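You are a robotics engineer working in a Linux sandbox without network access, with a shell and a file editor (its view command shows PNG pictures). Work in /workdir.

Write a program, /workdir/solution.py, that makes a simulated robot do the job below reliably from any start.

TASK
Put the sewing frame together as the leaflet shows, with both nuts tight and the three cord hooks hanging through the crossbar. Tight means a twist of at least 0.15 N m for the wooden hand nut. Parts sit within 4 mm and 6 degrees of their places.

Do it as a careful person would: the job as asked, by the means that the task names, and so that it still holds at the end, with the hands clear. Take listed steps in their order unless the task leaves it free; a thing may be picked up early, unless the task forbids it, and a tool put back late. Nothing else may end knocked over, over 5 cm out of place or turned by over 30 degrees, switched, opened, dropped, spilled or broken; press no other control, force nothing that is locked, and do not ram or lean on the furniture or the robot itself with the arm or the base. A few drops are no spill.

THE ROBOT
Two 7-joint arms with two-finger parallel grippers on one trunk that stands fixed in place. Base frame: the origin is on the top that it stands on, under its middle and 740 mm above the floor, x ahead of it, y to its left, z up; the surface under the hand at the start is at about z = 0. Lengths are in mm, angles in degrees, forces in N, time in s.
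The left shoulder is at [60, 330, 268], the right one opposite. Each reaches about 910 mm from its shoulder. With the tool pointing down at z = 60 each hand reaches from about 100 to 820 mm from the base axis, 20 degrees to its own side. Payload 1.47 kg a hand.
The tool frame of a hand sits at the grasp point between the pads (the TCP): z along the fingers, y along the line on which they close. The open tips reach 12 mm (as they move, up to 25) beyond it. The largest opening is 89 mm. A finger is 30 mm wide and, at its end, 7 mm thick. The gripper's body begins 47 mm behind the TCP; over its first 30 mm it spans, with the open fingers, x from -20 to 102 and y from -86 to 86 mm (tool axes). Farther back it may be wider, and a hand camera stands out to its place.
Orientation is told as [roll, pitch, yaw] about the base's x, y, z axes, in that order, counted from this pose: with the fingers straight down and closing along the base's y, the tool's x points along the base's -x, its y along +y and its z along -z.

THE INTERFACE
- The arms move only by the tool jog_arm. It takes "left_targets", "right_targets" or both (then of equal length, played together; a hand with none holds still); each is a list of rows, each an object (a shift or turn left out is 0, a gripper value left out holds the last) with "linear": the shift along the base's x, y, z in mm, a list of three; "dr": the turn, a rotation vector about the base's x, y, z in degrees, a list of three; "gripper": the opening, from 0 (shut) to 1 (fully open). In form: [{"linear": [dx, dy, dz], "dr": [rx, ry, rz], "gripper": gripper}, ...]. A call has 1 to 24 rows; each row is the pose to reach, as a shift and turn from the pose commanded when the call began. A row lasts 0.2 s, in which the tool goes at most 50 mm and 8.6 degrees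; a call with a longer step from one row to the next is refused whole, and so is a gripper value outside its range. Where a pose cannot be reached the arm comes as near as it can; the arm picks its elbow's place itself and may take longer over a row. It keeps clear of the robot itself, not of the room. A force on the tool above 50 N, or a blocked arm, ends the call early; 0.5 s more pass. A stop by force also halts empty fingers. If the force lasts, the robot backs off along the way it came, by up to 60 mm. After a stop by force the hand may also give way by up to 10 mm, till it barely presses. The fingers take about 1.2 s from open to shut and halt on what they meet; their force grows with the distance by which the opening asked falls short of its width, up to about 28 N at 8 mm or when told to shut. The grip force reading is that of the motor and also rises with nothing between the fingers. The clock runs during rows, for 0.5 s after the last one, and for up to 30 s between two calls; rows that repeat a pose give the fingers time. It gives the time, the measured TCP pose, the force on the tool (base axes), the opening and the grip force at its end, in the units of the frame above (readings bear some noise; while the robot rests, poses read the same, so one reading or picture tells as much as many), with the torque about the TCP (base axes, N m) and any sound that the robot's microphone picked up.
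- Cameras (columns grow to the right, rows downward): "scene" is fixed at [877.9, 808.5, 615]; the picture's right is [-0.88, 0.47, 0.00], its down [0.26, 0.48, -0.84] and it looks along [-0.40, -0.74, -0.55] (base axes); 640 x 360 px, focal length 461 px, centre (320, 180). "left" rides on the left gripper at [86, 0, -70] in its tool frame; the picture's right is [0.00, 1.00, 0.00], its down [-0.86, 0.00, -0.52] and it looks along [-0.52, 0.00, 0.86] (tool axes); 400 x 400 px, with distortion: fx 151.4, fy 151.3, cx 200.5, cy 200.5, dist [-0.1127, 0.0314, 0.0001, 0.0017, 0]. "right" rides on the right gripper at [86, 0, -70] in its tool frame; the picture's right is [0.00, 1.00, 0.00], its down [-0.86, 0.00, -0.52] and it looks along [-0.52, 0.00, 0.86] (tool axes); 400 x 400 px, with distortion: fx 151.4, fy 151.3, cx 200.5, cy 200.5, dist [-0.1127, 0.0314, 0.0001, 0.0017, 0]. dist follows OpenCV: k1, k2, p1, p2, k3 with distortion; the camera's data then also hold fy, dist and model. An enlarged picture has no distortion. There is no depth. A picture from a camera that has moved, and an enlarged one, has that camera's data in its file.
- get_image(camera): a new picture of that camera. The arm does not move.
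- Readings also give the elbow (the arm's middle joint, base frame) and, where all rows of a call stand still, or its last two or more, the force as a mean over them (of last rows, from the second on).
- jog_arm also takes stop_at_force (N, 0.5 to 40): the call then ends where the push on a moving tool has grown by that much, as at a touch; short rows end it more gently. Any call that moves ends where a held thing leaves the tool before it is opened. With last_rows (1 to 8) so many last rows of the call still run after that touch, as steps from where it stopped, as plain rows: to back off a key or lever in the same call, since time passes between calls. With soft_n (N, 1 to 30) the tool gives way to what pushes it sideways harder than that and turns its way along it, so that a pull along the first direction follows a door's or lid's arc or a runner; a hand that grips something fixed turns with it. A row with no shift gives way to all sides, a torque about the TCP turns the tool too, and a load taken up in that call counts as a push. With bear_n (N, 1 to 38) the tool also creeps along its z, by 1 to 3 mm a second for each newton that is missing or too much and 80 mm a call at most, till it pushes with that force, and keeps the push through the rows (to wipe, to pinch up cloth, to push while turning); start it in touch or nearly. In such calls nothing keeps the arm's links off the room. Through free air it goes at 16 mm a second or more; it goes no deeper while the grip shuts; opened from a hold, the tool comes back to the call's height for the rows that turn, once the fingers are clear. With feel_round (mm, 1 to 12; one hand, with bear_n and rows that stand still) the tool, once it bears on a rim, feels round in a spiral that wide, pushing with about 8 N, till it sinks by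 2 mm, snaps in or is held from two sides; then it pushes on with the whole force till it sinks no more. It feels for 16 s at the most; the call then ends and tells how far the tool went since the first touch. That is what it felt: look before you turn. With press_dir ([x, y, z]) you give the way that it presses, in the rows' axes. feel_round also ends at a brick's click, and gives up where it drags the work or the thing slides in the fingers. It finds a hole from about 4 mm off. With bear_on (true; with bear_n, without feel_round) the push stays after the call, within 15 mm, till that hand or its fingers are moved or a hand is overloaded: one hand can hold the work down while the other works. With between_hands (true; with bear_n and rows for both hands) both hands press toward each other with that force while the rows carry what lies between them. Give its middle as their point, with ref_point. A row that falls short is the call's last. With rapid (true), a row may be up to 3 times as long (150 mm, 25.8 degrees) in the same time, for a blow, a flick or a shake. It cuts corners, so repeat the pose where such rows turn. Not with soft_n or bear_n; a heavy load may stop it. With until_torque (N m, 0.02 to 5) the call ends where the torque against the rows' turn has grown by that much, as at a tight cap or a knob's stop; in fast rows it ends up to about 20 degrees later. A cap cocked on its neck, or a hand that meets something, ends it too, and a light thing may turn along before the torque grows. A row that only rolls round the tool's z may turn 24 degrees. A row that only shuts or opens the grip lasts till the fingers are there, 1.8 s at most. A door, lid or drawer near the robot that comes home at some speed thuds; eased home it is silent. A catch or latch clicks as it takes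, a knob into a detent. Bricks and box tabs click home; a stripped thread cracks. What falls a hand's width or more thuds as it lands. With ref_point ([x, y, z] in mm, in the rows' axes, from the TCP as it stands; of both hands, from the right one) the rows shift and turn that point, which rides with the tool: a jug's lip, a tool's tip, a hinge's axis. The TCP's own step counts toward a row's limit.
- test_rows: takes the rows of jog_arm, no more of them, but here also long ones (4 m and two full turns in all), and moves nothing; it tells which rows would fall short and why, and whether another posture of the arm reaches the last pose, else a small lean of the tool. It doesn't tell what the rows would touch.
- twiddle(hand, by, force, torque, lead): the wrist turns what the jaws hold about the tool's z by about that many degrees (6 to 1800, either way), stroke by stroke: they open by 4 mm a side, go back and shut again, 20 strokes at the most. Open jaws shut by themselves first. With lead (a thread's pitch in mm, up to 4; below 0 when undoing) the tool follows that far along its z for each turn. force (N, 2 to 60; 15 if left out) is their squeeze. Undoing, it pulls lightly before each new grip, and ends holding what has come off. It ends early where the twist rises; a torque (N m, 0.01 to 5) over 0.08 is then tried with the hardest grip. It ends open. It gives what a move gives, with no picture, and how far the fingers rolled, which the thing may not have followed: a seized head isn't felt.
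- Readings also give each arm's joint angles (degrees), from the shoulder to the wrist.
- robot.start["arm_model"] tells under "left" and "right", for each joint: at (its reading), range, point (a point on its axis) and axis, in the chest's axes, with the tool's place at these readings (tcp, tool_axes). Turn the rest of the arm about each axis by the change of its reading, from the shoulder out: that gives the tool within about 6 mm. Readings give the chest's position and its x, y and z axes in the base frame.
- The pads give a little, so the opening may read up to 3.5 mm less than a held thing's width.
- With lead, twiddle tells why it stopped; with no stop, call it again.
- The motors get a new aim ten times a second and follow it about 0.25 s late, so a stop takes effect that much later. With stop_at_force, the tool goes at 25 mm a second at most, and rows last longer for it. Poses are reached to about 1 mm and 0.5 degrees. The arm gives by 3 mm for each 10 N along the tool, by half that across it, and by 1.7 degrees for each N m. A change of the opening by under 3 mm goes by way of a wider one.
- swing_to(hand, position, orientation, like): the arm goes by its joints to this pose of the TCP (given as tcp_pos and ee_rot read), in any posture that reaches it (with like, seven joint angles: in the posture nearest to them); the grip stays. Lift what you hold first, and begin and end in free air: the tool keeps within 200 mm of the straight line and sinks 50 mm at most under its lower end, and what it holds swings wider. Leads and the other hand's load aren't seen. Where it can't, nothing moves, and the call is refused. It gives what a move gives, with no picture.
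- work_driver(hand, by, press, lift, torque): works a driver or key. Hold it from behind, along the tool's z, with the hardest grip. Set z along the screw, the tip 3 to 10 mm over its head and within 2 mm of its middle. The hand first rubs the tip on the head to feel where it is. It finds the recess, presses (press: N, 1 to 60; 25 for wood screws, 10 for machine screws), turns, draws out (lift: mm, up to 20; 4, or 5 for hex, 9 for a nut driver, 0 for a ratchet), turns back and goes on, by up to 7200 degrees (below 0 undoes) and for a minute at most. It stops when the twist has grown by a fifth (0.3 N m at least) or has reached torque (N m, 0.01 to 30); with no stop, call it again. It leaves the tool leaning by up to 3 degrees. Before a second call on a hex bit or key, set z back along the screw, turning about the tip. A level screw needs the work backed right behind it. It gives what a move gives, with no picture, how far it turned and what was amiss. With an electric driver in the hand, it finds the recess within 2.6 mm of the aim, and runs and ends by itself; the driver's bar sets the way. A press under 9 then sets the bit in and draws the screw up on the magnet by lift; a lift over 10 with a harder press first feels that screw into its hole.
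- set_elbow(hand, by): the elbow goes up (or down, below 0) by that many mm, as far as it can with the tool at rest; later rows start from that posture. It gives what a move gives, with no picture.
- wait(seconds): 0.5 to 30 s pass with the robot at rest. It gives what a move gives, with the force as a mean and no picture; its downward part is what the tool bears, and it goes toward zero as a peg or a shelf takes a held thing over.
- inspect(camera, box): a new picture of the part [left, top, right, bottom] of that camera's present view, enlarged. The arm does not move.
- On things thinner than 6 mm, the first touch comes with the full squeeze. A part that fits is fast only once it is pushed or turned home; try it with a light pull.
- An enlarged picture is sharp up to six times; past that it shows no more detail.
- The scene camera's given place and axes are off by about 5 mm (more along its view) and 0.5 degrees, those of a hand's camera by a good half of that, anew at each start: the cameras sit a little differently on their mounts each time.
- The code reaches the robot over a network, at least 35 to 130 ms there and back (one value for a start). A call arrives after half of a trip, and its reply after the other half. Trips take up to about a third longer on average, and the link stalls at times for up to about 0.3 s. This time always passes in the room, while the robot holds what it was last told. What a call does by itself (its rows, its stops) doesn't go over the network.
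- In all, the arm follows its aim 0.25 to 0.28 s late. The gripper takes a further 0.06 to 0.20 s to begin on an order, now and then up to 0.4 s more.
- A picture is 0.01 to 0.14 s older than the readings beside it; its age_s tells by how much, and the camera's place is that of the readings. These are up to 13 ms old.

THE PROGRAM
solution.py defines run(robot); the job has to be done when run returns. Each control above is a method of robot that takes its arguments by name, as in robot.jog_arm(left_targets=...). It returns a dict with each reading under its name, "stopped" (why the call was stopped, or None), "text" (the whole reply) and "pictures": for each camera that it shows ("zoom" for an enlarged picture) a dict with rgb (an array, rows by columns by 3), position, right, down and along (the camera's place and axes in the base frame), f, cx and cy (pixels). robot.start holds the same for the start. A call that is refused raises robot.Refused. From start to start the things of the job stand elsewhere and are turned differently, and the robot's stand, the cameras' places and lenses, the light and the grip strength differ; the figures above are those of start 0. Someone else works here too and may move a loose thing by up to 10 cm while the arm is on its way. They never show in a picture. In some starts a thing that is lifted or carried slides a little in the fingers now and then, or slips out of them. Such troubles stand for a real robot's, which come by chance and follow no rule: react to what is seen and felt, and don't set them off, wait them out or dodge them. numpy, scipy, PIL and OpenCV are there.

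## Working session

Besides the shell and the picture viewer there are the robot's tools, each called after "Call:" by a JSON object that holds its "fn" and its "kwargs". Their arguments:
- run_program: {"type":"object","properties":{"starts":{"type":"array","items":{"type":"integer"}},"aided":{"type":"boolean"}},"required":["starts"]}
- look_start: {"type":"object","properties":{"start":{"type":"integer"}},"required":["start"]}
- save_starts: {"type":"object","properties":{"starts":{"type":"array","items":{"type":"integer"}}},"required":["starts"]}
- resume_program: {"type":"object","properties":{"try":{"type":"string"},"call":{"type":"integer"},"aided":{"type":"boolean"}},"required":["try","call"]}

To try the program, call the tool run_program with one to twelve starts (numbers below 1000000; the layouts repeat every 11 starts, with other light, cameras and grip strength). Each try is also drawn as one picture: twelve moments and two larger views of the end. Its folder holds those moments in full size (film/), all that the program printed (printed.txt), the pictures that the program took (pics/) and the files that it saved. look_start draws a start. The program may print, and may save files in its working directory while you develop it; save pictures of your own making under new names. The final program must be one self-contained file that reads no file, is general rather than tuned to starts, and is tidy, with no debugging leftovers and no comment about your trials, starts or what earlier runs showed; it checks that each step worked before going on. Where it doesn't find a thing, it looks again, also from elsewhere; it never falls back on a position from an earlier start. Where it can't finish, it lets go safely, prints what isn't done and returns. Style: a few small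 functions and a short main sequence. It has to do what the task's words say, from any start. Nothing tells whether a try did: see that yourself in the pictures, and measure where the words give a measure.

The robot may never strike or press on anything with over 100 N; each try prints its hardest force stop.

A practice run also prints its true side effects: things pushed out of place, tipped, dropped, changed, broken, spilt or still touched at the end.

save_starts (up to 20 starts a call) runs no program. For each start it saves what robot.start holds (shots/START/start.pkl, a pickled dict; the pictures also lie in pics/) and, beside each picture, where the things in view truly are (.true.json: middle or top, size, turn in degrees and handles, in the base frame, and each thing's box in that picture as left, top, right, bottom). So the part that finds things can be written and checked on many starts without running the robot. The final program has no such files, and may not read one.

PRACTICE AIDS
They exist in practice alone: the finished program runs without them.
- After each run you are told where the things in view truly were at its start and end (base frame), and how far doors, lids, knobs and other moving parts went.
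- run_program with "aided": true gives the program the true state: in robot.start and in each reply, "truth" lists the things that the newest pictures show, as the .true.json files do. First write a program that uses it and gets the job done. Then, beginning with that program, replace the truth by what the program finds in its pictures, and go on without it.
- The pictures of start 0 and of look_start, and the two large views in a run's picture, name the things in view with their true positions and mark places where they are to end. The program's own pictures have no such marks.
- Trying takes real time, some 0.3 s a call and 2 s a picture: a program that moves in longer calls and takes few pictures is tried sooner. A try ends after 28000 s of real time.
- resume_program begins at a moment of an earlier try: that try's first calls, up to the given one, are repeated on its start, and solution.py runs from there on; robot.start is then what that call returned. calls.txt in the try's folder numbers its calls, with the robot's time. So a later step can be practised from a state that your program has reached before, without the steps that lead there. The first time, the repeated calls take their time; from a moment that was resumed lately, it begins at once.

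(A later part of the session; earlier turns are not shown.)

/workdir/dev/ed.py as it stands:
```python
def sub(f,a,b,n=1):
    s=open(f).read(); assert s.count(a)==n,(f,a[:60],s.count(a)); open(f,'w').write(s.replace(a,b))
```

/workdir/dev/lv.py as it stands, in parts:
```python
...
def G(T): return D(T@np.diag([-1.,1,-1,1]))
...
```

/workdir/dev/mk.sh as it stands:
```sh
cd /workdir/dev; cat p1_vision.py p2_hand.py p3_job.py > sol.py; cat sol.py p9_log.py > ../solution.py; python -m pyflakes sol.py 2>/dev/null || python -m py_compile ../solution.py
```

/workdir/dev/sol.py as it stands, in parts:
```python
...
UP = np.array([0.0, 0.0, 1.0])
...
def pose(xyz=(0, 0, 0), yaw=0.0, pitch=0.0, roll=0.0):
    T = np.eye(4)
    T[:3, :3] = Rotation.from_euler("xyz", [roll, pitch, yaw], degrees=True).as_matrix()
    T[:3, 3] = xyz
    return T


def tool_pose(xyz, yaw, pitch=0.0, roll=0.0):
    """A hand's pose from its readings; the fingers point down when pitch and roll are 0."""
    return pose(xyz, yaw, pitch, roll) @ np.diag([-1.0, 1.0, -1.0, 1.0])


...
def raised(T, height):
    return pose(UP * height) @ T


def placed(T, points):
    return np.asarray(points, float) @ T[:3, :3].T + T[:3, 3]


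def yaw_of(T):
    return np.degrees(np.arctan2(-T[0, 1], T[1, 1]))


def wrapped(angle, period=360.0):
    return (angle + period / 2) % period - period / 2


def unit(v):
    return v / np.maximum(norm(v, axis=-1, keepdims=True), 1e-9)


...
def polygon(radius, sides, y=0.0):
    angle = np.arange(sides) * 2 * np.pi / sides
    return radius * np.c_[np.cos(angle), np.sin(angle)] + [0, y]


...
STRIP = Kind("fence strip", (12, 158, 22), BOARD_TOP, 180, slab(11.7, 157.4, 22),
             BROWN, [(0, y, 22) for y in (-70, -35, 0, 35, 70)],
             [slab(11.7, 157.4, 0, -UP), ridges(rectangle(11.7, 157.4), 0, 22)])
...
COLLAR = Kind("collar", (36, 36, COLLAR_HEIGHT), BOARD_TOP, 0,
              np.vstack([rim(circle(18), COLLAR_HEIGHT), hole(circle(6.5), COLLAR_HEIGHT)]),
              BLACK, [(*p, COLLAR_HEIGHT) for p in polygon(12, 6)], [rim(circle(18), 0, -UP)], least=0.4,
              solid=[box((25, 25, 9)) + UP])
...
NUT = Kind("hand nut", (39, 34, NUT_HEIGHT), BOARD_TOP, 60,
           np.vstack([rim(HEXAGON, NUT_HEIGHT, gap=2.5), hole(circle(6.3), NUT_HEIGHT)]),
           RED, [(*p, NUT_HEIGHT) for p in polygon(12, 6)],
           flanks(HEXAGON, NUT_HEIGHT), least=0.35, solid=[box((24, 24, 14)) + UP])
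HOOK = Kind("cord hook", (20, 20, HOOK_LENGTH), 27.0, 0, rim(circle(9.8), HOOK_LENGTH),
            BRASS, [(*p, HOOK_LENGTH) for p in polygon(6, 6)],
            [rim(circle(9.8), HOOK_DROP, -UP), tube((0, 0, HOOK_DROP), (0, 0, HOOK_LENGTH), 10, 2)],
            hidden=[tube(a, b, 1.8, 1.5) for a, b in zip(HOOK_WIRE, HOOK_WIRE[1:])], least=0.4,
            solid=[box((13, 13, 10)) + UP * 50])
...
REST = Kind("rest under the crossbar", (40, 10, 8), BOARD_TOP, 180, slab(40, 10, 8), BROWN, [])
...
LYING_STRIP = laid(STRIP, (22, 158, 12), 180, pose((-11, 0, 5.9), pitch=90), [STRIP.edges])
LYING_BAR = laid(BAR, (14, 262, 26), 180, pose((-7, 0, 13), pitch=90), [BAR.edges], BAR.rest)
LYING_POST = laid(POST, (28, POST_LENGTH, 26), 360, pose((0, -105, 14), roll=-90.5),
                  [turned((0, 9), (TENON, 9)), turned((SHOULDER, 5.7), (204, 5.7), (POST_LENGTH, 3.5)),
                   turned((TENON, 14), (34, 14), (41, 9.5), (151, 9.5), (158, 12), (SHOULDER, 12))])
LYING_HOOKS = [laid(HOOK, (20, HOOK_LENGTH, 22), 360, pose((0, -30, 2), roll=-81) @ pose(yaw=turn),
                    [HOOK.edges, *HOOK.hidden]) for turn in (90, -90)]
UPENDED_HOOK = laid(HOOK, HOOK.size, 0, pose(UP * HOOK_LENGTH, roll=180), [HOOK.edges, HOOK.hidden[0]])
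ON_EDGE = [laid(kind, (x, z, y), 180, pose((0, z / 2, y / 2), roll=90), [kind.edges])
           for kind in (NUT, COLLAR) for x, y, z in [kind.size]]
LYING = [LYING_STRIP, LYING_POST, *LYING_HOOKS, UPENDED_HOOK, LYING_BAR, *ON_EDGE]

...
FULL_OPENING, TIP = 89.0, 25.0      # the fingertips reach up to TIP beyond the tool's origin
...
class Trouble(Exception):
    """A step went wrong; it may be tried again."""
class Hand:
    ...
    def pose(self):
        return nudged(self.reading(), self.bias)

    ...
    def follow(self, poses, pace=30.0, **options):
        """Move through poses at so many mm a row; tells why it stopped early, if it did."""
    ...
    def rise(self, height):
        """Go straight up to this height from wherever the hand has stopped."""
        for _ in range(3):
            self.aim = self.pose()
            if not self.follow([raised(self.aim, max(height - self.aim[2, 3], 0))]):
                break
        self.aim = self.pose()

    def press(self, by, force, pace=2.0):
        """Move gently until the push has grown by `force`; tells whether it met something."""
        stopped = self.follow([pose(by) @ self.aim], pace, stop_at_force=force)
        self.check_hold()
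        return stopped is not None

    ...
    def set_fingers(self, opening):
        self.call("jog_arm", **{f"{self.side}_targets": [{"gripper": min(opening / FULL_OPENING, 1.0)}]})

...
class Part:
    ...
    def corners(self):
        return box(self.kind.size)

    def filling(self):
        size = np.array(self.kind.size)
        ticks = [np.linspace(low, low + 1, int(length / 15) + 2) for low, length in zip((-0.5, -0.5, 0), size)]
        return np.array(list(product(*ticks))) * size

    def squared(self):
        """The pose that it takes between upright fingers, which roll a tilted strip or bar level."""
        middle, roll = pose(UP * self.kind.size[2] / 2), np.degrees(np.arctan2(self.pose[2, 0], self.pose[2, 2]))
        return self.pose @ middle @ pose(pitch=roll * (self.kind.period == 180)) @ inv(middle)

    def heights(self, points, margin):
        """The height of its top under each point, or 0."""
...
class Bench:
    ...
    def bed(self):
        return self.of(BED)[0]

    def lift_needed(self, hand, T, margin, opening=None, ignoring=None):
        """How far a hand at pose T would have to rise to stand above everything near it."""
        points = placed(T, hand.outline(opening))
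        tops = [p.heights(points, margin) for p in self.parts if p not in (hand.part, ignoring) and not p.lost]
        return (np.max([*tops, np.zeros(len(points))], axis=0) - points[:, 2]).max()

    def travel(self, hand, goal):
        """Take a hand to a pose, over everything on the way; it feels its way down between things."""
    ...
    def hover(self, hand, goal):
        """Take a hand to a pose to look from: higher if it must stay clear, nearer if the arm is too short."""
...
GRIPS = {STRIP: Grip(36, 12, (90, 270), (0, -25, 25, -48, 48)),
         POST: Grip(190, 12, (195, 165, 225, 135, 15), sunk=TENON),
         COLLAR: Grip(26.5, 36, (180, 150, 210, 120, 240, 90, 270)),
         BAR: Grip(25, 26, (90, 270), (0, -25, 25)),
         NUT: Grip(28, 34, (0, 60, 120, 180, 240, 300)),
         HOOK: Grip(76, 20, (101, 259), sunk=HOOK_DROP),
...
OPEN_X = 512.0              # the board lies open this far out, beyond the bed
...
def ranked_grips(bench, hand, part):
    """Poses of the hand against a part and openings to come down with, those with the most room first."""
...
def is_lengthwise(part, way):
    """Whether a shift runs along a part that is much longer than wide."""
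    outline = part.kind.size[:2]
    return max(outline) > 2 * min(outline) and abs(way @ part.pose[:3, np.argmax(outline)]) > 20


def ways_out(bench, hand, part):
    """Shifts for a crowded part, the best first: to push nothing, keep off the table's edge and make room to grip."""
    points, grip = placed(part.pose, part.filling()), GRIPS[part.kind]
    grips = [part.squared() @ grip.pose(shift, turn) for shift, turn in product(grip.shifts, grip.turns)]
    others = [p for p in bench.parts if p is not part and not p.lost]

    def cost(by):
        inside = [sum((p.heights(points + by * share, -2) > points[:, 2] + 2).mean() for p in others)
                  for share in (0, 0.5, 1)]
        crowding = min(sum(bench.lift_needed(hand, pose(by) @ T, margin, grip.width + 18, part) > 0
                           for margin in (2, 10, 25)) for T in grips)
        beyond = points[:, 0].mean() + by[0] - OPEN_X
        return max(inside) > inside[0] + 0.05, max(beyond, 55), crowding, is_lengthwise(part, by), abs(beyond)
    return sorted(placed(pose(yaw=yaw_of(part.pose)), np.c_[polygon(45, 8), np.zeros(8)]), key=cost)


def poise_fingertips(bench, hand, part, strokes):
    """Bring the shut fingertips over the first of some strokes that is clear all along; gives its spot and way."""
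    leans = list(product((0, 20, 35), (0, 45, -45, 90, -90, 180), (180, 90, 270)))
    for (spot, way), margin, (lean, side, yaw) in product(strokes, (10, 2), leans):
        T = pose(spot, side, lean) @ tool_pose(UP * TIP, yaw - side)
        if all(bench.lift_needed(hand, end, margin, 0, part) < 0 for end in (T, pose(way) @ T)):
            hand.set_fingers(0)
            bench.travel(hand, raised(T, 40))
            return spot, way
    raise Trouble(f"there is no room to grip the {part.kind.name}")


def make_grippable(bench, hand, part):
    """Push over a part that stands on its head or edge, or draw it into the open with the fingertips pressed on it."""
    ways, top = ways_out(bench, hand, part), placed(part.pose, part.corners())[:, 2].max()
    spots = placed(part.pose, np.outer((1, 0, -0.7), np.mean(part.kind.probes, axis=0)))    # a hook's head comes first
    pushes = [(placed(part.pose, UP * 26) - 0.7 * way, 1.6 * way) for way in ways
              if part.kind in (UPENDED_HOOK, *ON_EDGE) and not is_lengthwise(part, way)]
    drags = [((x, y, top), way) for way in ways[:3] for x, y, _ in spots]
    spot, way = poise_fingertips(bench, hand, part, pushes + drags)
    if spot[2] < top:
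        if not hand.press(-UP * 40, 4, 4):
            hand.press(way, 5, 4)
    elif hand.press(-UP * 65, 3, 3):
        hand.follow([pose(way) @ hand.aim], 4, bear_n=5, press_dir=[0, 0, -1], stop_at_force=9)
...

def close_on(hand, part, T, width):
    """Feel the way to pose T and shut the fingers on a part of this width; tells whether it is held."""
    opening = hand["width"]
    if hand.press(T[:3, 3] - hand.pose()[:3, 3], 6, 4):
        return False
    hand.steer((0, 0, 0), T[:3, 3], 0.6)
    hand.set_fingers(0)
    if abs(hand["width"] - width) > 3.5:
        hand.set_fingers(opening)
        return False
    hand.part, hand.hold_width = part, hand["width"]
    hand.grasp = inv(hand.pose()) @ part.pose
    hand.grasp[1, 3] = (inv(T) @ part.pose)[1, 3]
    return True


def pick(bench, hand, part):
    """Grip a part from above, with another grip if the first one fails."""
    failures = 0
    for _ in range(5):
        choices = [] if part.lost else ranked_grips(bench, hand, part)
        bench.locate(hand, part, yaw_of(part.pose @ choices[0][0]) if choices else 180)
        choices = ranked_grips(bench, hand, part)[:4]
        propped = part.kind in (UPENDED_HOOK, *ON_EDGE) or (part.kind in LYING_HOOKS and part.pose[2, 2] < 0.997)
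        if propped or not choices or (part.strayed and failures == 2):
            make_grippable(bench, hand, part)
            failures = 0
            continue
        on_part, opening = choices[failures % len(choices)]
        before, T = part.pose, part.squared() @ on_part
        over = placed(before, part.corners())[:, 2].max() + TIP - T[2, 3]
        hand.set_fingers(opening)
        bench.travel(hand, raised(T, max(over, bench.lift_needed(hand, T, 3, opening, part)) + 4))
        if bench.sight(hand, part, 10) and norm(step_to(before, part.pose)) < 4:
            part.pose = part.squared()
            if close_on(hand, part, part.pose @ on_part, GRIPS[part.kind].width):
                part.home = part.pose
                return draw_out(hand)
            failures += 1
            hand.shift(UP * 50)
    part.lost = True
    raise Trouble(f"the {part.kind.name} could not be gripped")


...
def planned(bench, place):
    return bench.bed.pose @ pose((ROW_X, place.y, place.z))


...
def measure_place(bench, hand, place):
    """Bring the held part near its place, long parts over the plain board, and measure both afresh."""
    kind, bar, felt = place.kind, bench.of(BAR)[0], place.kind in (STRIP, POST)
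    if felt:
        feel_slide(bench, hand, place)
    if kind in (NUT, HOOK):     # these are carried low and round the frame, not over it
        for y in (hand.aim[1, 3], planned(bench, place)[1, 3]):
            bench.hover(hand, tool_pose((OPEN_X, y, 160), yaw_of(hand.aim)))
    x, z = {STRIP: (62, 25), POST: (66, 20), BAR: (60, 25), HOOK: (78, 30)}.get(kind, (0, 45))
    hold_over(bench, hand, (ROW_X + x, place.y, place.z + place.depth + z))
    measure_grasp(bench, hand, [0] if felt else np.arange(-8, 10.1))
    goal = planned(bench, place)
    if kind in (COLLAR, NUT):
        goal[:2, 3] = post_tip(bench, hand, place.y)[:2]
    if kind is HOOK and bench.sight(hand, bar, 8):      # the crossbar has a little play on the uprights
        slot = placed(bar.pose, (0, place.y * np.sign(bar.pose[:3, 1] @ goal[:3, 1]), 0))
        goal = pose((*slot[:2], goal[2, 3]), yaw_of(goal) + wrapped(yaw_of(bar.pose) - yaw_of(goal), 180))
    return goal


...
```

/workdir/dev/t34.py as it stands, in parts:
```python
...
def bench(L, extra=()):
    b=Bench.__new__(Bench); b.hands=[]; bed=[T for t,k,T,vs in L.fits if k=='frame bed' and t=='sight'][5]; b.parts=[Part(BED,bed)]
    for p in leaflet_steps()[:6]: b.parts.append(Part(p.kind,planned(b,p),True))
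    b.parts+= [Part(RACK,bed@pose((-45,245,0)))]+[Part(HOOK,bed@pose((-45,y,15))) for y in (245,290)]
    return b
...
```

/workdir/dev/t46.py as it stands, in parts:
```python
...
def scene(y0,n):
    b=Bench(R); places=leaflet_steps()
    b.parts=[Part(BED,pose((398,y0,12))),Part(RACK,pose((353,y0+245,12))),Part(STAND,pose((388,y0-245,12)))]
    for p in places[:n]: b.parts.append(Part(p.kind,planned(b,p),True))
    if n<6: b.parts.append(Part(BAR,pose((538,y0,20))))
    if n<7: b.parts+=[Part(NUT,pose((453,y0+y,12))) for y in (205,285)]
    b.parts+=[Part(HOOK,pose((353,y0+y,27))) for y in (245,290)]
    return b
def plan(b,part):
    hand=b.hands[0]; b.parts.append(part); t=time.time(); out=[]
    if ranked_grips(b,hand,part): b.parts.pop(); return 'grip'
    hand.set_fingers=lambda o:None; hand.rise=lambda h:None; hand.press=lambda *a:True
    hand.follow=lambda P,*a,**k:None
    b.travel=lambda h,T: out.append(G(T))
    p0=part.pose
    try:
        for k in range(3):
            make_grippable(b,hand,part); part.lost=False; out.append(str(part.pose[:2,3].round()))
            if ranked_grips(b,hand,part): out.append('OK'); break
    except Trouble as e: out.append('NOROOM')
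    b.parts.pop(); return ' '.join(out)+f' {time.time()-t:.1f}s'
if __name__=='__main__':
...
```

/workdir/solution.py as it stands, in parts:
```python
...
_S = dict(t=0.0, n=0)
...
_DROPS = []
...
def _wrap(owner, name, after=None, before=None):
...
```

```bash
cd /workdir/dev; cat > e42.py <<'EOF'
from ed import sub
s=open('p3_job.py').read()
a=s.index('def ways_out'); b=s.index('def close_on')
s=s[:a]+'''def ways_out(bench, hand, part):
    """Shifts for a part that push nothing and keep off the table's edge, those that make the most room first."""
    points, grip = placed(part.pose, part.filling()), GRIPS[part.kind]
    grips = [part.squared() @ grip.pose(shift, turn) for shift, turn in product(grip.shifts, grip.turns)]
    others, beyond = [p for p in bench.parts if p is not part and not p.lost], points[:, 0].mean() - OPEN_X

    def is_free(way):
        inside = [sum((p.heights(points + way * share, -2) > points[:, 2] + 2).mean() for p in others)
                  for share in (0, 0.5, 1)]
        return max(inside) < inside[0] + 0.05 and way[0] < max(45 - beyond, 5)

    def cost(way):
        crowding = min(sum(bench.lift_needed(hand, pose(way) @ T, margin, grip.width + 18, part) > 0
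                           for margin in (2, 10, 25)) for T in grips)
        return crowding, is_lengthwise(part, way), abs(beyond + way[0])
    ways = placed(pose(yaw=yaw_of(part.pose)), np.c_[polygon(45, 8), np.zeros(8)])
    return sorted(filter(is_free, ways), key=cost)


def poise_fingertips(bench, hand, part, strokes):
    """Bring the shut fingertips over the first of some strokes that is clear all along; gives its spot and way."""
    for spot, way in strokes:
        broadside_first = wrapped(np.degrees(np.arctan2(way[1], way[0])) + np.array([90, 270, 0, 180]))
        yaws = [180 + turn for turn in broadside_first if abs(turn) < 110]
        for margin, lean, side, yaw in product((10, 2), (0, 20, 35), (0, 45, -45, 90, -90, 180), yaws):
            T = pose(spot, side, lean) @ tool_pose(UP * TIP, yaw - side)
            if all(bench.lift_needed(hand, pose(share * way) @ T, margin, 0, part) < 0 for share in (0, 0.5, 1)):
                hand.set_fingers(0)
                bench.travel(hand, raised(T, 40))
                return spot, way
    raise Trouble(f"there is no room to grip the {part.kind.name}")


def make_grippable(bench, hand, part):
    """Push a fallen part over or into the open from its side, or else draw it with the fingertips pressed on it."""
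    ways, top = ways_out(bench, hand, part), placed(part.pose, part.corners())[:, 2].max()
    side = placed(part.pose, UP * (6 if part.kind in (NUT, COLLAR) else 26))
    pushes = [(side - 0.9 * way, 1.6 * way) for way in ways
              if part.kind in (NUT, COLLAR, *ON_END) and not is_lengthwise(part, way)]
    spots = placed(part.pose, np.outer((1, 0, -0.7), np.mean(part.kind.probes, axis=0)))    # a hook's head comes first
    drags = [((x, y, top), way) for way in ways[:3] for x, y, _ in spots]
    spot, way = poise_fingertips(bench, hand, part, pushes + drags)
    if spot[2] < top:
        if hand.press(-UP * 40, 4, 4):
            hand.press(UP * 4, 10)
        hand.press(way, 5, 4)
    elif hand.press(-UP * 65, 3, 3):
        hand.follow([pose(way) @ hand.aim], 4, bear_n=5, press_dir=[0, 0, -1], stop_at_force=9)
    hand.rise(280)
    hand.set_fingers(50)
    part.pose, part.lost = pose(way) @ part.pose, True


'''+s[b:]
open('p3_job.py','w').write(s)
sub('p3_job.py','part.kind in (UPENDED_HOOK, *ON_EDGE) or (part.kind in LYING_HOOKS','part.kind in ON_END or (part.kind in LYING_HOOKS')
sub('p1_vision.py','''LYING = [LYING_STRIP, LYING_POST, *LYING_HOOKS, UPENDED_HOOK, LYING_BAR, *ON_EDGE]''','''ON_END = [UPENDED_HOOK, *ON_EDGE]
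LYING = [LYING_STRIP, LYING_POST, *LYING_HOOKS, LYING_BAR, *ON_END]''')
sub('p3_job.py','''    if kind in (NUT, HOOK):     # these are carried low and round the frame, not over it
        for y in (hand.aim[1, 3], planned(bench, place)[1, 3]):
            bench.hover(hand, tool_pose((OPEN_X, y, 160), yaw_of(hand.aim)))
''','''    if kind in (NUT, HOOK):     # these are carried round the frame, not over it
        bench.hover(hand, tool_pose((OPEN_X, hand.aim[1, 3], 160), yaw_of(hand.aim)))
    if kind is NUT:
        bench.hover(hand, tool_pose((OPEN_X, planned(bench, place)[1, 3], 305), yaw_of(hand.aim)))
''')
EOF
python e42.py; sh mk.sh; awk 'length>120' sol.py
cat > t51.py <<'EOF'
from t46 import *
def plan(b,part):
    hand=b.hands[0]; b.parts.append(part); t=time.time(); out=[]
    if ranked_grips(b,hand,part) and part.kind not in ON_END: b.parts.pop(); return 'grip'
    hand.set_fingers=lambda o:None; hand.rise=lambda h:None; hand.press=lambda *a:True
    hand.follow=lambda P,*a,**k:out.append('DRAG')
    b.travel=lambda h,T: out.append(G(T))
    try:
        for k in range(4):
            make_grippable(b,hand,part); part.lost=False; out.append(str(part.pose[:2,3].round()))
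            if part.kind in ON_EDGE: part.kind=part.kind.stands
            if ranked_grips(b,hand,part): out.append('OK'); break
    except Trouble as e: out.append('NOROOM')
    b.parts.pop(); return ' '.join(out).replace('  ',' ')+f' {time.time()-t:.1f}s'
b=scene(127,3); b.parts+=[Part(REST,pose((538,127+y,12))) for y in (-82,82)]
for xy in [(482,47),(482,15),(505,15),(433,-30),(482,239),(433,47)]: print('collar',xy,plan(b,Part(COLLAR,pose((*xy,12 if xy[0]>464 or xy[1]<-10 else 48)))))
b=scene(-73,7); b.parts+=[Part(REST,pose((538,-73+y,12))) for y in (-82,82)]
for k,x,y,z,yaw in [(NUT,439,89,12,8),(NUT,439,104,12,55),(NUT,483,39,12,0),(NUT,483,-73,12,30),(NUT,400,-73,48,0),(NUT,405,39,48,20),(NUT,390,84,12,0),(NUT,433,-230,12,0),(ON_EDGE[0],440,82,12,0),(ON_EDGE[0],475,-73,12,90),(ON_EDGE[0],490,-73,12,0),(ON_EDGE[0],520,100,12,80),(UPENDED_HOOK,566,100,12,0)]:
    print(k.name,bool(k.stands),(x,y,z,yaw),plan(b,Part(k,pose((x,y,z),yaw))))
EOF
OMP_NUM_THREADS=1 python t51.py
```

```text
collar (482, 47) [490.6  6.5 81.5] rpy[ 0. -20. 180.] [482. 119.] OK 0.1s
collar (482, 15) [490.6 -25.5 81.5] rpy[ 0. -20. 180.] [482. 87.] OK 0.1s
collar (505, 15) grip
collar (433, -30) [439. -36.  86.5] rpy[ 0. -20. 135.] DRAG [465. -62.] OK 0.5s
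collar (482, 239) [490.6 198.5 81.5] rpy[ 0. -20. 180.] [482. 311.] OK 0.1s
collar (433, 47) grip
hand nut False (439, 89, 12, 8) [409.  93.5 78.5] rpy[-29.2 -20.2 -76.7] [510. 99.] OK 0.2s
hand nut False (439, 104, 12, 55) [409.3 107.1 78.5] rpy[ 21.9 -28. -175.5] [510. 117.] OK 0.2s
hand nut False (483, 39, 12, 0) [497.3 -1.5 78.5] rpy[-35.  0. -90.] [483. 111.] OK 0.4s
hand nut False (483, -73, 12, 30) [491.6 -73.  91.5] rpy[ 17.5 -9.8 118.5] DRAG [522. -50.] OK 0.5s
hand nut False (400, -73, 48, 0) [ 385.7 -113.5 114.5] rpy[ 35.  0. -90.] [400. -1.] [385.7 39.5 114.5] rpy[-35.  0. 90.] [400. -73.] [ 385.7 -113.5 114.5] rpy[ 35.  0. -90.] [400. -1.] [385.7 39.5 114.5] rpy[-35.  0. 90.] [400. -73.] 1.0s
hand nut False (405, 39, 48, 20) NOROOM 1.0s
hand nut False (390, 84, 12, 0) [390.  92.6 91.5] rpy[ 20.  0. 180.] DRAG [435. 84.] [404.6 94.1 78.5] rpy[-26.3 -23.9 -84.3] [507. 84.] OK 0.8s
hand nut False (433, -230, 12, 0) [ 443.1 -240.1  88.5] rpy[ -35.  -0. -135.] DRAG [ 465. -262.] OK 0.5s
hand nut True (440, 82, 12, 0) [450.1 84.9 106.5] rpy[-26.3 -23.9 -84.3] DRAG [440. 127.] OK 0.3s
hand nut True (475, -73, 12, 90) [490.8 -73. 109.5] rpy[-20.  0. -90.] DRAG [520. -73.] OK 0.3s
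hand nut True (490, -73, 12, 0) [ 498.6 -113.5 101.5] rpy[ 0. -20. 180.] [490. -1.] [498.6 -41.5 81.5] rpy[ 0. -20. 180.] [490. 71.] [498.6 30.5 81.5] rpy[ 0. -20. 180.] [490. 143.] OK 0.7s
hand nut True (520, 100, 12, 80) [568.4 93. 101.5] rpy[19.7 3.4 80.6] [449. 113.] [415.3 125.6 81.5] rpy[ 16.6 -11.3 168.3] [520. 100.] OK 0.5s
cord hook True (566, 100, 12, 0) [594.6 71.4 103. ] rpy[  0.  0. -135.] [515. 151.] OK 0.1s
```

```bash
cd /workdir/dev; cat > e43.py <<'EOF'
from ed import sub
f='p3_job.py'
sub(f,'def ways_out(bench, hand, part):','def ways_out(bench, hand, part, lengths):')
sub(f,'''                  for share in (0, 0.5, 1)]
        return max(inside) <''','''                  for share in np.linspace(0, 1, 5)]
        return max(inside) <''')
sub(f,'''        return crowding, is_lengthwise(part, way), abs(beyond + way[0])
    ways = placed(pose(yaw=yaw_of(part.pose)), np.c_[polygon(45, 8), np.zeros(8)])
    return sorted(filter(is_free, ways), key=cost)
''','''        return crowding, is_lengthwise(part, way), round(norm(way)), abs(beyond + way[0])
    axes = pose(yaw=yaw_of(part.pose if part.kind.period >= 180 else bench.bed.pose))
    ways = [placed(axes, (x, y, 0)) for length in lengths for x, y in polygon(length, 8)]
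    return sorted(filter(is_free, ways), key=cost)
''')
sub(f,'''            if all(bench.lift_needed(hand, pose(share * way) @ T, margin, 0, part) < 0 for share in (0, 0.5, 1)):
''','''            if all(bench.lift_needed(hand, pose(at) @ T, margin, 0, part) < 0 for at in np.linspace(0, way, 5)):
''')
sub(f,'''    ways, top = ways_out(bench, hand, part), placed(part.pose, part.corners())[:, 2].max()
    side = placed(part.pose, UP * (6 if part.kind in (NUT, COLLAR) else 26))
    pushes = [(side - 0.9 * way, 1.6 * way) for way in ways
              if part.kind in (NUT, COLLAR, *ON_END) and not is_lengthwise(part, way)]
''','''    flat, top = part.kind in (NUT, COLLAR), placed(part.pose, part.corners())[:, 2].max()
    ways = ways_out(bench, hand, part, (45, 110, 175) if flat else (45,))
    pushes = [(placed(part.pose, UP * (6 if flat else 26)) - 40 * unit(way), way + 27 * unit(way))
              for way in ways if (flat or part.kind in ON_END) and not is_lengthwise(part, way)]
''')
sub(f,'part.pose, part.lost = pose(way) @ part.pose, True','part.pose, part.lost = pose(0.6 * way) @ part.pose, True')
EOF
python e43.py; sh mk.sh; awk 'length>120' sol.py
sed -i 's/make_grippable(b,hand,part); part.lost=False;/p0=part.pose; make_grippable(b,hand,part); d=(part.pose-p0)[:3,3]\/.6; part.pose=pose(d-(0 if out[-1]=="DRAG" else 12)*unit(d))@p0; part.pose[2,3]=48 if b.bed.heights(part.pose[:3,3],0) else 12; part.lost=False;/' t51.py; OMP_NUM_THREADS=1 python t51.py
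```

```text
collar (482, 47) [490.6 87.  81.5] rpy[ 0. -20. 180.] [ 482. -143.] OK 0.3s
collar (482, 15) [490.6 55.  81.5] rpy[ 0. -20. 180.] [ 482. -110.] OK 0.3s
collar (505, 15) grip
collar (433, -30) [439. -36.  86.5] rpy[ 0. -20. 135.] DRAG [ 511. -108.] OK 1.3s
collar (482, 239) [490.6 279.  81.5] rpy[ 0. -20. 180.] [482. 114.] OK 0.2s
collar (433, 47) grip
hand nut False (439, 89, 12, 8) [409.1 99.1 78.5] rpy[-26.3 -23.9 -84.3] [564. 89.] OK 0.4s
hand nut False (439, 104, 12, 55) [405. 110.  81.5] rpy[ 14.4 -14. 178.2] [564. 104.] OK 0.4s
hand nut False (483, 39, 12, 0) [497.3 -1.  78.5] rpy[-35.  0. -90.] [483. 164.] OK 0.3s
hand nut False (483, -73, 12, 30) [ 497.3 -113.  78.5] rpy[-35.  0. -90.] [483. 117.] OK 0.5s
hand nut False (400, -73, 48, 0) [ 385.7 -113.  114.5] rpy[ 35.  0. -90.] [400. -13.] [385.7 27. 114.5] rpy[-35.  0. 90.] [400. -73.] [ 385.7 -113.  114.5] rpy[ 35.  0. -90.] [400. -13.] [385.7 27. 114.5] rpy[-35.  0. 90.] [400. -73.] 3.6s
hand nut False (405, 39, 48, 20) [390.7 -1. 114.5] rpy[ 35.  0. -90.] [405. 99.] [415.1 109.1 88.5] rpy[ 35.  0. 135.] DRAG [483. 177.] OK 2.0s
hand nut False (390, 84, 12, 0) [400.1 94.1 88.5] rpy[ 35.  0. 135.] DRAG [468. 162.] OK 1.0s
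hand nut False (433, -230, 12, 0) [ 443.1 -240.1  88.5] rpy[ -35.  -0. -135.] DRAG [ 511. -308.] OK 1.4s
hand nut True (440, 82, 12, 0) [450.1 84.9 106.5] rpy[-26.3 -23.9 -84.3] DRAG [440. 127.] OK 0.3s
hand nut True (475, -73, 12, 90) [490.8 -73. 109.5] rpy[-20.  0. -90.] DRAG [520. -73.] OK 0.3s
hand nut True (490, -73, 12, 0) [ 498.6 -113.  101.5] rpy[ 0. -20. 180.] [490. -13.] [498.6 -53.  81.5] rpy[ 0. -20. 180.] [490. 177.] OK 0.5s
hand nut True (520, 100, 12, 80) [567.9 93.1 101.5] rpy[19.7 3.4 80.6] [461. 110.] [427. 116.5 81.5] rpy[-14.4 -14. -88.2] [521. 110.] OK 0.6s
cord hook True (566, 100, 12, 0) [594.3 71.7 103. ] rpy[  0.  0. -135.] [524. 142.] OK 0.1s
```

```bash
cd /workdir/dev; cat > e44.py <<'EOF'
from ed import sub
f='p3_job.py'
sub(f,'(45, 110, 175) if flat else (45,)','(55, 115, 175) if flat else (55,)')
sub(f,'way + 27 * unit(way)','way + 15 * unit(way)')
sub(f,'for margin in (2, 10, 25)) for T in grips)','for margin in (2, 8, 15)) for T in grips)')
EOF
python e44.py; sh mk.sh; awk 'length>120' sol.py; sed -i 's/else 12)\*unit/else 13)*unit/' t51.py; OMP_NUM_THREADS=1 python t51.py | sed 's/\[[^]]*\] rpy\[[^]]*\]/>/g'
cat > p8_n.py <<'EOF'

_steps = leaflet_steps
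def leaflet_steps(): return [p for p in _steps() if p.kind not in (HOOK, STRIP)]
_co_ = carry_out
def carry_out(bench, place):
    if place.kind is COLLAR and place.y > 0: _DROPS[:] = [['collar', 0, 'carry']]
    if place.kind is NUT: _DROPS[:] = [['hand nut', int(_S['rng'].choice([1, 2, 2])), 'carry']]
    _S['pins'] = 0
    return _co_(bench, place)
def _count(b, h, p, g):
    _S['pins'] = _S.get('pins', 0) + 1
    if _S['pins'] > 6: raise Trouble('nowhere (lab cap)')
_wrap(Bench, 'pin_down', None, _count)
def _cap(*a):
    if _S.get('pins', 0) > 6: raise Trouble('lab cap')
_wrap(Bench, 'search', None, _cap)
EOF
cat p8_n.py >> ../solution.py
```

```text
collar (482, 47) > [482. -70.] OK 0.3s
collar (482, 15) > [ 482. -102.] OK 0.3s
collar (505, 15) grip
collar (433, -30) > DRAG [472. -69.] OK 1.4s
collar (482, 239) > [482. 296.] OK 0.3s
collar (433, 47) grip
hand nut False (439, 89, 12, 8) > [556. 89.] OK 0.6s
hand nut False (439, 104, 12, 55) > [556. 104.] OK 0.6s
hand nut False (483, 39, 12, 0) > [483. 156.] OK 0.4s
hand nut False (483, -73, 12, 30) > [483. 104.] OK 0.4s
hand nut False (400, -73, 48, 0) > [400. -16.] > [400. -73.] > [400. -16.] > [400. -73.] 4.2s
hand nut False (405, 39, 48, 20) > [405. 96.] > DRAG [520. 96.] OK 2.3s
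hand nut False (390, 84, 12, 0) > DRAG [471. 165.] OK 1.1s
hand nut False (433, -230, 12, 0) > DRAG [ 514. -311.] OK 1.5s
hand nut True (440, 82, 12, 0) > DRAG [440. 137.] OK 0.4s
hand nut True (475, -73, 12, 90) > DRAG [530. -73.] OK 0.3s
hand nut True (490, -73, 12, 0) > [490. -16.] > [490. 161.] OK 0.6s
hand nut True (520, 100, 12, 80) > [464. 110.] > [521. 110.] OK 0.5s
cord hook True (566, 100, 12, 0) > [526. 60.] OK 0.1s
```

Call:
{"fn": "run_program", "kwargs": {"starts": [0,1,2,3,4,5,7,8], "aided": true}}

```text
start 0: the program ran to its end; ended at 1029 s after 469 calls; force stops 0; side effects: none; picture: runs/044_start0/film.png
truly, at the start (base frame, mm): upright middle [388.0, -158.0, 121.0], turned 90.0 degrees; upright middle [388.0, -78.0, 121.0], turned 90.0 degrees; collar middle [513.0, -158.0, 18.0], turned 90.0 degrees; collar middle [513.0, -78.0, 18.0], turned 90.0 degrees; crossbar middle [538.0, 127.0, 27.0], turned 90.0 degrees; cord hook middle [353.0, 327.0, 57.0], turned 90.0 degrees; cord hook middle [353.0, 372.0, 57.0], turned 90.0 degrees; cord hook middle [353.0, 417.0, 57.0], turned 90.0 degrees; fence strip middle [538.0, 372.0, 23.0], turned 90.0 degrees; wooden hand nut middle [453.0, 332.0, 20.0], turned 90.0 degrees; wooden hand nut middle [453.0, 412.0, 20.0], turned 90.0 degrees; frame bed middle [398.0, 127.0, 30.0], turned 90.0 degrees; green work board middle [448.0, 127.0, 38.0], turned 90.0 degrees; leaflet middle [180.0, 4.0, 133.0], turned 90.0 degrees
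truly, at the end (base frame, mm): upright middle [433.0, 15.0, 125.0], turned 89.0 degrees; upright middle [433.0, 239.0, 125.0], turned 90.0 degrees; collar middle [432.0, 16.0, 188.0], turned 88.0 degrees; collar middle [434.0, 239.0, 189.0], turned 104.0 degrees; crossbar middle [433.0, 127.0, 201.0], turned 90.0 degrees; cord hook middle [353.0, 327.0, 57.0], turned 90.0 degrees; cord hook middle [353.0, 372.0, 57.0], turned 90.0 degrees; cord hook middle [353.0, 417.0, 57.0], turned 90.0 degrees; fence strip middle [538.0, 372.0, 23.0], turned 90.0 degrees; wooden hand nut middle [433.0, 15.0, 216.0], turned 77.0 degrees; wooden hand nut middle [506.0, 228.0, 20.0], turned 104.0 degrees; frame bed middle [398.0, 127.0, 30.0], turned 90.0 degrees; green work board middle [448.0, 127.0, 38.0], turned 90.0 degrees
Trying again: the collar slipped out of the fingers.
Trying again: the hand nut slipped out of the fingers.
Trying again: the hand nut slipped out of the fingers.
Trying again: the hand nut slipped out of the fingers.
Trying again: the hand nut could not be gripped.
Trying again: nowhere (lab cap).
Trying again: lab cap.
Trying again: lab cap.
Trying again: lab cap.
Giving up: the hand nut could not be put in its place. Not done: hand nut
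end 1028.6

start 1: the program ran to its end; ended at 823 s after 474 calls; force stops 0; side effects: none; picture: runs/044_start1/film.png
truly, at the start (base frame, mm): upright middle [388.0, -358.0, 121.0], turned 90.0 degrees; upright middle [388.0, -278.0, 121.0], turned 90.0 degrees; collar middle [513.0, -358.0, 18.0], turned 90.0 degrees; collar middle [513.0, -278.0, 18.0], turned 90.0 degrees; crossbar middle [538.0, -73.0, 27.0], turned 90.0 degrees; cord hook middle [353.0, 127.0, 57.0], turned 90.0 degrees; cord hook middle [353.0, 172.0, 57.0], turned 90.0 degrees; cord hook middle [353.0, 217.0, 57.0], turned 90.0 degrees; fence strip middle [538.0, 172.0, 23.0], turned 90.0 degrees; wooden hand nut middle [453.0, 132.0, 20.0], turned 90.0 degrees; wooden hand nut middle [453.0, 212.0, 20.0], turned 90.0 degrees; frame bed middle [398.0, -73.0, 30.0], turned 90.0 degrees; green work board middle [448.0, -73.0, 38.0], turned 90.0 degrees; leaflet middle [171.0, 26.0, 133.0], turned 90.0 degrees
truly, at the end (base frame, mm): upright middle [433.0, -185.0, 125.0], turned 90.0 degrees; upright middle [433.0, 39.0, 125.0], turned 90.0 degrees; collar middle [434.0, -184.0, 189.0], turned 90.0 degrees; collar middle [433.0, 39.0, 189.0], turned 165.0 degrees; crossbar middle [433.0, -73.0, 201.0], turned 90.0 degrees; cord hook middle [353.0, 127.0, 57.0], turned 90.0 degrees; cord hook middle [353.0, 172.0, 57.0], turned 90.0 degrees; cord hook middle [353.0, 217.0, 57.0], turned 90.0 degrees; fence strip middle [538.0, 172.0, 23.0], turned 90.0 degrees; wooden hand nut middle [433.0, -185.0, 226.0], turned 151.0 degrees; wooden hand nut middle [456.0, 212.0, 20.0], turned 90.0 degrees; blue paste cloth middle [267.0, 570.0, 27.0]; rag tray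 middle [163.0, 582.0, 7.0], turned 90.0 degrees
Trying again: the collar slipped out of the fingers.
Trying again: the hand nut slipped out of the fingers.
Trying again: the hand nut is nowhere to be seen.
Trying again: the hand nut is nowhere to be seen.
Trying again: nowhere (lab cap).
Trying again: the hand nut does not go into its place.
Trying again: the left hand did not get there: None.
Trying again: the hand nut does not go into its place.
Giving up: the hand nut could not be put in its place. Not done: hand nut, hand nut
end 822.8

start 2: the program ran to its end; ended at 1109 s after 481 calls; force stops 0; side effects: none; picture: runs/044_start2/film.png
truly, at the start (base frame, mm): upright middle [388.0, -258.0, 121.0], turned 90.0 degrees; upright middle [388.0, -178.0, 121.0], turned 90.0 degrees; collar middle [513.0, -258.0, 18.0], turned 90.0 degrees; collar middle [513.0, -178.0, 18.0], turned 90.0 degrees; crossbar middle [538.0, 27.0, 27.0], turned 90.0 degrees; cord hook middle [353.0, 227.0, 57.0], turned 90.0 degrees; cord hook middle [353.0, 272.0, 57.0], turned 90.0 degrees; cord hook middle [353.0, 317.0, 57.0], turned 90.0 degrees; fence strip middle [538.0, 272.0, 23.0], turned 90.0 degrees; wooden hand nut middle [453.0, 232.0, 20.0], turned 90.0 degrees; wooden hand nut middle [453.0, 312.0, 20.0], turned 90.0 degrees; frame bed middle [398.0, 27.0, 30.0], turned 90.0 degrees; leaflet middle [171.0, 10.0, 133.0], turned 87.0 degrees; green work board middle [448.0, 27.0, 38.0], turned 90.0 degrees
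truly, at the end (base frame, mm): upright middle [433.0, -85.0, 125.0], turned 89.0 degrees; upright middle [433.0, 139.0, 125.0], turned 90.0 degrees; collar middle [433.0, -84.0, 188.0], turned -114.0 degrees; collar middle [433.0, 139.0, 189.0], turned 165.0 degrees; crossbar middle [433.0, 26.0, 201.0], turned 90.0 degrees; cord hook middle [353.0, 227.0, 57.0], turned 90.0 degrees; cord hook middle [353.0, 272.0, 57.0], turned 90.0 degrees; cord hook middle [353.0, 317.0, 57.0], turned 90.0 degrees; fence strip middle [538.0, 272.0, 23.0], turned 90.0 degrees; wooden hand nut middle [433.0, -85.0, 216.0], turned 76.0 degrees; wooden hand nut middle [433.0, 139.0, 226.0], turned 79.0 degrees; blue paste cloth middle [267.0, 670.0, 27.0]
Trying again: the collar slipped out of the fingers.
Trying again: the collar slipped out of the fingers.
Trying again: the hand nut slipped out of the fingers.
Trying again: the hand nut slipped out of the fingers.
Trying again: the hand nut is nowhere to be seen.
Trying again: the hand nut is nowhere to be seen.
Trying again: nowhere (lab cap).
Trying again: lab cap.
Trying again: lab cap.
Trying again: lab cap.
Giving up: the hand nut could not be put in its place. Not done: hand nut
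end 1108.8

start 3: the program ran to its end; ended at 900 s after 400 calls; force stops 0; side effects: pressed on wally+ with the arm or base; picture: runs/044_start3/film.png
truly, at the start (base frame, mm): upright middle [388.0, -258.0, 121.0], turned 90.0 degrees; upright middle [388.0, -178.0, 121.0], turned 90.0 degrees; collar middle [513.0, -258.0, 18.0], turned 90.0 degrees; collar middle [513.0, -178.0, 18.0], turned 90.0 degrees; crossbar middle [538.0, 27.0, 27.0], turned 90.0 degrees; cord hook middle [353.0, 227.0, 57.0], turned 90.0 degrees; cord hook middle [353.0, 272.0, 57.0], turned 90.0 degrees; cord hook middle [353.0, 317.0, 57.0], turned 90.0 degrees; fence strip middle [538.0, 272.0, 23.0], turned 90.0 degrees; wooden hand nut middle [453.0, 232.0, 20.0], turned 90.0 degrees; wooden hand nut middle [453.0, 312.0, 20.0], turned 90.0 degrees; frame bed middle [398.0, 27.0, 30.0], turned 90.0 degrees; leaflet middle [175.0, 22.0, 133.0], turned 90.0 degrees; green work board middle [448.0, 27.0, 38.0], turned 90.0 degrees
truly, at the end (base frame, mm): upright middle [433.0, -85.0, 125.0], turned 89.0 degrees; upright middle [433.0, 139.0, 125.0], turned 90.0 degrees; collar middle [432.0, -85.0, 188.0], turned 91.0 degrees; collar middle [434.0, 139.0, 189.0], turned 90.0 degrees; crossbar middle [434.0, 27.0, 201.0], turned 90.0 degrees; cord hook middle [353.0, 227.0, 57.0], turned 90.0 degrees; cord hook middle [353.0, 272.0, 57.0], turned 90.0 degrees; cord hook middle [353.0, 317.0, 57.0], turned 90.0 degrees; fence strip middle [538.0, 272.0, 23.0], turned 90.0 degrees; wooden hand nut middle [433.0, -85.0, 216.0], turned 135.0 degrees; wooden hand nut middle [391.0, 373.0, 18.0], turned 90.0 degrees; blue paste cloth middle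 [268.0, 670.0, 27.0]; frame bed middle [398.0, 27.0, 30.0], turned 90.0 degrees; green work board middle [448.0, 27.0, 38.0], turned 90.0 degrees; rag tray middle [163.0, 682.0, 7.0], turned 90.0 degrees; leaflet middle [176.0, 13.0, 133.0], turned 90.0 degrees
Trying again: the collar slipped out of the fingers.
Trying again: the hand nut slipped out of the fingers.
Trying again: the hand nut slipped out of the fingers.
Trying again: the left hand did not get there: stopped in row 8 (left hand): the arm was blocked (forearm on something outside); the commanded pose is now the measured one.
Trying again: the left hand did not get there: stopped in row 3 (left hand): the arm was blocked (upper arm on something outside); the commanded pose is now the measured one.
Trying again: the left hand did not get there: stopped in row 6 (left hand): the arm was blocked; the commanded pose is now the measured one.
Trying again: the left hand did not get there: stopped in row 8 (left hand): the arm was blocked (forearm on something outside); the commanded pose is now the measured one.
Trying again: the left hand did not get there: stopped in row 5 (left hand): the arm was blocked (forearm on something outside); the commanded pose is now the measured one.
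Trying again: the left hand did not get there: stopped in row 3 (left hand): the arm was blocked (forearm on something outside); the commanded pose is now the measured one.
Giving up: the hand nut could not be put in its place. Not done: hand nut
end 899.9

start 4: the program ran to its end; ended at 1159 s after 483 calls; force stops 0; side effects: none; picture: runs/044_start4/film.png
truly, at the start (base frame, mm): upright middle [388.0, -258.0, 121.0], turned 90.0 degrees; upright middle [388.0, -178.0, 121.0], turned 90.0 degrees; collar middle [513.0, -258.0, 18.0], turned 90.0 degrees; collar middle [513.0, -178.0, 18.0], turned 90.0 degrees; crossbar middle [538.0, 27.0, 27.0], turned 90.0 degrees; cord hook middle [353.0, 227.0, 57.0], turned 90.0 degrees; cord hook middle [353.0, 272.0, 57.0], turned 90.0 degrees; cord hook middle [353.0, 317.0, 57.0], turned 90.0 degrees; fence strip middle [538.0, 272.0, 23.0], turned 90.0 degrees; wooden hand nut middle [453.0, 232.0, 20.0], turned 90.0 degrees; wooden hand nut middle [453.0, 312.0, 20.0], turned 90.0 degrees; frame bed middle [398.0, 27.0, 30.0], turned 90.0 degrees; leaflet middle [173.0, 7.0, 133.0], turned 91.0 degrees; green work board middle [448.0, 27.0, 38.0], turned 90.0 degrees
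truly, at the end (base frame, mm): upright middle [433.0, -85.0, 125.0], turned 90.0 degrees; upright middle [433.0, 139.0, 125.0], turned 88.0 degrees; collar middle [433.0, -84.0, 188.0], turned 88.0 degrees; collar middle [433.0, 140.0, 188.0], turned 76.0 degrees; crossbar middle [433.0, 27.0, 201.0], turned 90.0 degrees; cord hook middle [353.0, 227.0, 57.0], turned 90.0 degrees; cord hook middle [353.0, 272.0, 57.0], turned 90.0 degrees; cord hook middle [353.0, 317.0, 57.0], turned 90.0 degrees; fence strip middle [538.0, 272.0, 23.0], turned 90.0 degrees; wooden hand nut middle [433.0, 139.0, 216.0], turned 18.0 degrees; wooden hand nut middle [433.0, -85.0, 216.0], turned 76.0 degrees; blue paste cloth middle [267.0, 670.0, 27.0]
Trying again: the collar slipped out of the fingers.
Trying again: the hand nut could not be gripped.
Trying again: the hand nut slipped out of the fingers.
end 1159.1

start 5: the program ran to its end; ended at 551 s after 264 calls; force stops 0; side effects: none; picture: runs/044_start5/film.png
truly, at the start (base frame, mm): upright middle [388.0, -358.0, 121.0], turned 90.0 degrees; upright middle [388.0, -278.0, 121.0], turned 90.0 degrees; collar middle [513.0, -358.0, 18.0], turned 90.0 degrees; collar middle [513.0, -278.0, 18.0], turned 90.0 degrees; crossbar middle [538.0, -73.0, 27.0], turned 90.0 degrees; cord hook middle [353.0, 127.0, 57.0], turned 90.0 degrees; cord hook middle [353.0, 172.0, 57.0], turned 90.0 degrees; cord hook middle [353.0, 217.0, 57.0], turned 90.0 degrees; fence strip middle [538.0, 172.0, 23.0], turned 90.0 degrees; wooden hand nut middle [453.0, 132.0, 20.0], turned 90.0 degrees; wooden hand nut middle [453.0, 212.0, 20.0], turned 90.0 degrees; leaflet middle [185.0, 45.0, 133.0],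 turned 90.0 degrees; frame bed middle [398.0, -73.0, 30.0], turned 90.0 degrees; green work board middle [448.0, -73.0, 38.0], turned 90.0 degrees
truly, at the end (base frame, mm): upright middle [433.0, -185.0, 125.0], turned 90.0 degrees; upright middle [433.0, 39.0, 125.0], turned 90.0 degrees; collar middle [433.0, 39.0, 189.0], turned 90.0 degrees; collar middle [291.0, 83.0, 14.0], turned -130.0 degrees; crossbar middle [538.0, -73.0, 27.0], turned 90.0 degrees; cord hook middle [353.0, 127.0, 57.0], turned 90.0 degrees; cord hook middle [353.0, 172.0, 57.0], turned 90.0 degrees; cord hook middle [353.0, 217.0, 57.0], turned 90.0 degrees; fence strip middle [538.0, 172.0, 23.0], turned 90.0 degrees; wooden hand nut middle [453.0, 132.0, 20.0], turned 90.0 degrees; wooden hand nut middle [453.0, 212.0, 20.0], turned 90.0 degrees; blue paste cloth middle [267.0, 570.0, 27.0]; rag tray middle [163.0, 582.0, 7.0], turned 90.0 degrees; frame bed middle [398.0, -73.0, 30.0], turned 90.0 degrees
Trying again: the collar slipped out of the fingers.
Trying again: nowhere (lab cap).
Trying again: lab cap.
Trying again: lab cap.
Trying again: nowhere (lab cap).
Trying again: lab cap.
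Trying again: lab cap.
Trying again: lab cap.
Trying again: lab cap.
Trying again: lab cap.
Trying again: lab cap.
Giving up: the collar could not be put in its place. Not done: collar, crossbar, hand nut, hand nut
end 550.5

start 7: the program ran to its end; ended at 953 s after 382 calls; force stops 0; side effects: sewing nut0 on the floor; picture: runs/044_start7/film.png
truly, at the start (base frame, mm): upright middle [388.0, -358.0, 121.0], turned 90.0 degrees; upright middle [388.0, -278.0, 121.0], turned 90.0 degrees; collar middle [513.0, -358.0, 18.0], turned 90.0 degrees; collar middle [513.0, -278.0, 18.0], turned 90.0 degrees; crossbar middle [538.0, -73.0, 27.0], turned 90.0 degrees; cord hook middle [353.0, 127.0, 57.0], turned 90.0 degrees; cord hook middle [353.0, 172.0, 57.0], turned 90.0 degrees; cord hook middle [353.0, 217.0, 57.0], turned 90.0 degrees; fence strip middle [538.0, 172.0, 23.0], turned 90.0 degrees; wooden hand nut middle [453.0, 132.0, 20.0], turned 90.0 degrees; wooden hand nut middle [453.0, 212.0, 20.0], turned 90.0 degrees; leaflet middle [161.0, 40.0, 133.0], turned 89.0 degrees; frame bed middle [398.0, -73.0, 30.0], turned 90.0 degrees; green work board middle [448.0, -73.0, 38.0], turned 90.0 degrees
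truly, at the end (base frame, mm): upright middle [433.0, -185.0, 125.0], turned 89.0 degrees; upright middle [433.0, 39.0, 125.0], turned 90.0 degrees; collar middle [434.0, -185.0, 188.0], turned 88.0 degrees; collar middle [434.0, 40.0, 189.0], turned 90.0 degrees; crossbar middle [433.0, -74.0, 201.0], turned 90.0 degrees; cord hook middle [353.0, 127.0, 57.0], turned 90.0 degrees; cord hook middle [353.0, 172.0, 57.0], turned 90.0 degrees; cord hook middle [353.0, 217.0, 57.0], turned 90.0 degrees; fence strip middle [538.0, 172.0, 23.0], turned 90.0 degrees; wooden hand nut middle [1281.0, 73.0, -723.0], turned -89.0 degrees; wooden hand nut middle [433.0, -185.0, 216.0], turned 76.0 degrees; blue paste cloth middle [268.0, 570.0, 27.0]; rag tray middle [163.0, 582.0, 7.0], turned 90.0 degrees
Trying again: the collar slipped out of the fingers.
Trying again: the hand nut slipped out of the fingers.
Trying again: the hand nut is nowhere to be seen.
Trying again: the hand nut is nowhere to be seen.
Trying again: the hand nut is nowhere to be seen.
Trying again: the hand nut is nowhere to be seen.
Trying again: the hand nut is nowhere to be seen.
Trying again: the hand nut is nowhere to be seen.
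Trying again: the hand nut is nowhere to be seen.
Trying again: the hand nut is nowhere to be seen.
Trying again: the hand nut is nowhere to be seen.
Trying again: the hand nut is nowhere to be seen.
Giving up: the hand nut could not be put in its place. Not done: hand nut
end 953.0

start 8: the program ran to its end; ended at 1160 s after 472 calls; force stops 0; side effects: none; picture: runs/044_start8/film.png
truly, at the start (base frame, mm): upright middle [388.0, -358.0, 121.0], turned 90.0 degrees; upright middle [388.0, -278.0, 121.0], turned 90.0 degrees; collar middle [513.0, -358.0, 18.0], turned 90.0 degrees; collar middle [513.0, -278.0, 18.0], turned 90.0 degrees; crossbar middle [538.0, -73.0, 27.0], turned 90.0 degrees; cord hook middle [353.0, 127.0, 57.0], turned 90.0 degrees; cord hook middle [353.0, 172.0, 57.0], turned 90.0 degrees; cord hook middle [353.0, 217.0, 57.0], turned 90.0 degrees; fence strip middle [538.0, 172.0, 23.0], turned 90.0 degrees; wooden hand nut middle [453.0, 132.0, 20.0], turned 90.0 degrees; wooden hand nut middle [453.0, 212.0, 20.0], turned 90.0 degrees; frame bed middle [398.0, -73.0, 30.0], turned 90.0 degrees; green work board middle [448.0, -73.0, 38.0], turned 90.0 degrees; leaflet middle [159.0, -23.0, 133.0], turned 90.0 degrees
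truly, at the end (base frame, mm): upright middle [433.0, -185.0, 125.0], turned 90.0 degrees; upright middle [433.0, 39.0, 125.0], turned 88.0 degrees; collar middle [433.0, -185.0, 188.0], turned 102.0 degrees; collar middle [433.0, 39.0, 188.0], turned 107.0 degrees; crossbar middle [433.0, -73.0, 201.0], turned 90.0 degrees; cord hook middle [353.0, 127.0, 57.0], turned 90.0 degrees; cord hook middle [353.0, 172.0, 57.0], turned 90.0 degrees; cord hook middle [353.0, 217.0, 57.0], turned 90.0 degrees; fence strip middle [538.0, 172.0, 23.0], turned 90.0 degrees; wooden hand nut middle [433.0, -185.0, 216.0], turned 76.0 degrees; wooden hand nut middle [433.0, 39.0, 216.0], turned 18.0 degrees; blue paste cloth middle [267.0, 570.0, 27.0]; rag tray middle [163.0, 582.0, 7.0], turned 90.0 degrees
Trying again: the collar slipped out of the fingers.
Trying again: the hand nut slipped out of the fingers.
Trying again: the hand nut could not be gripped.
end 1160.2
```

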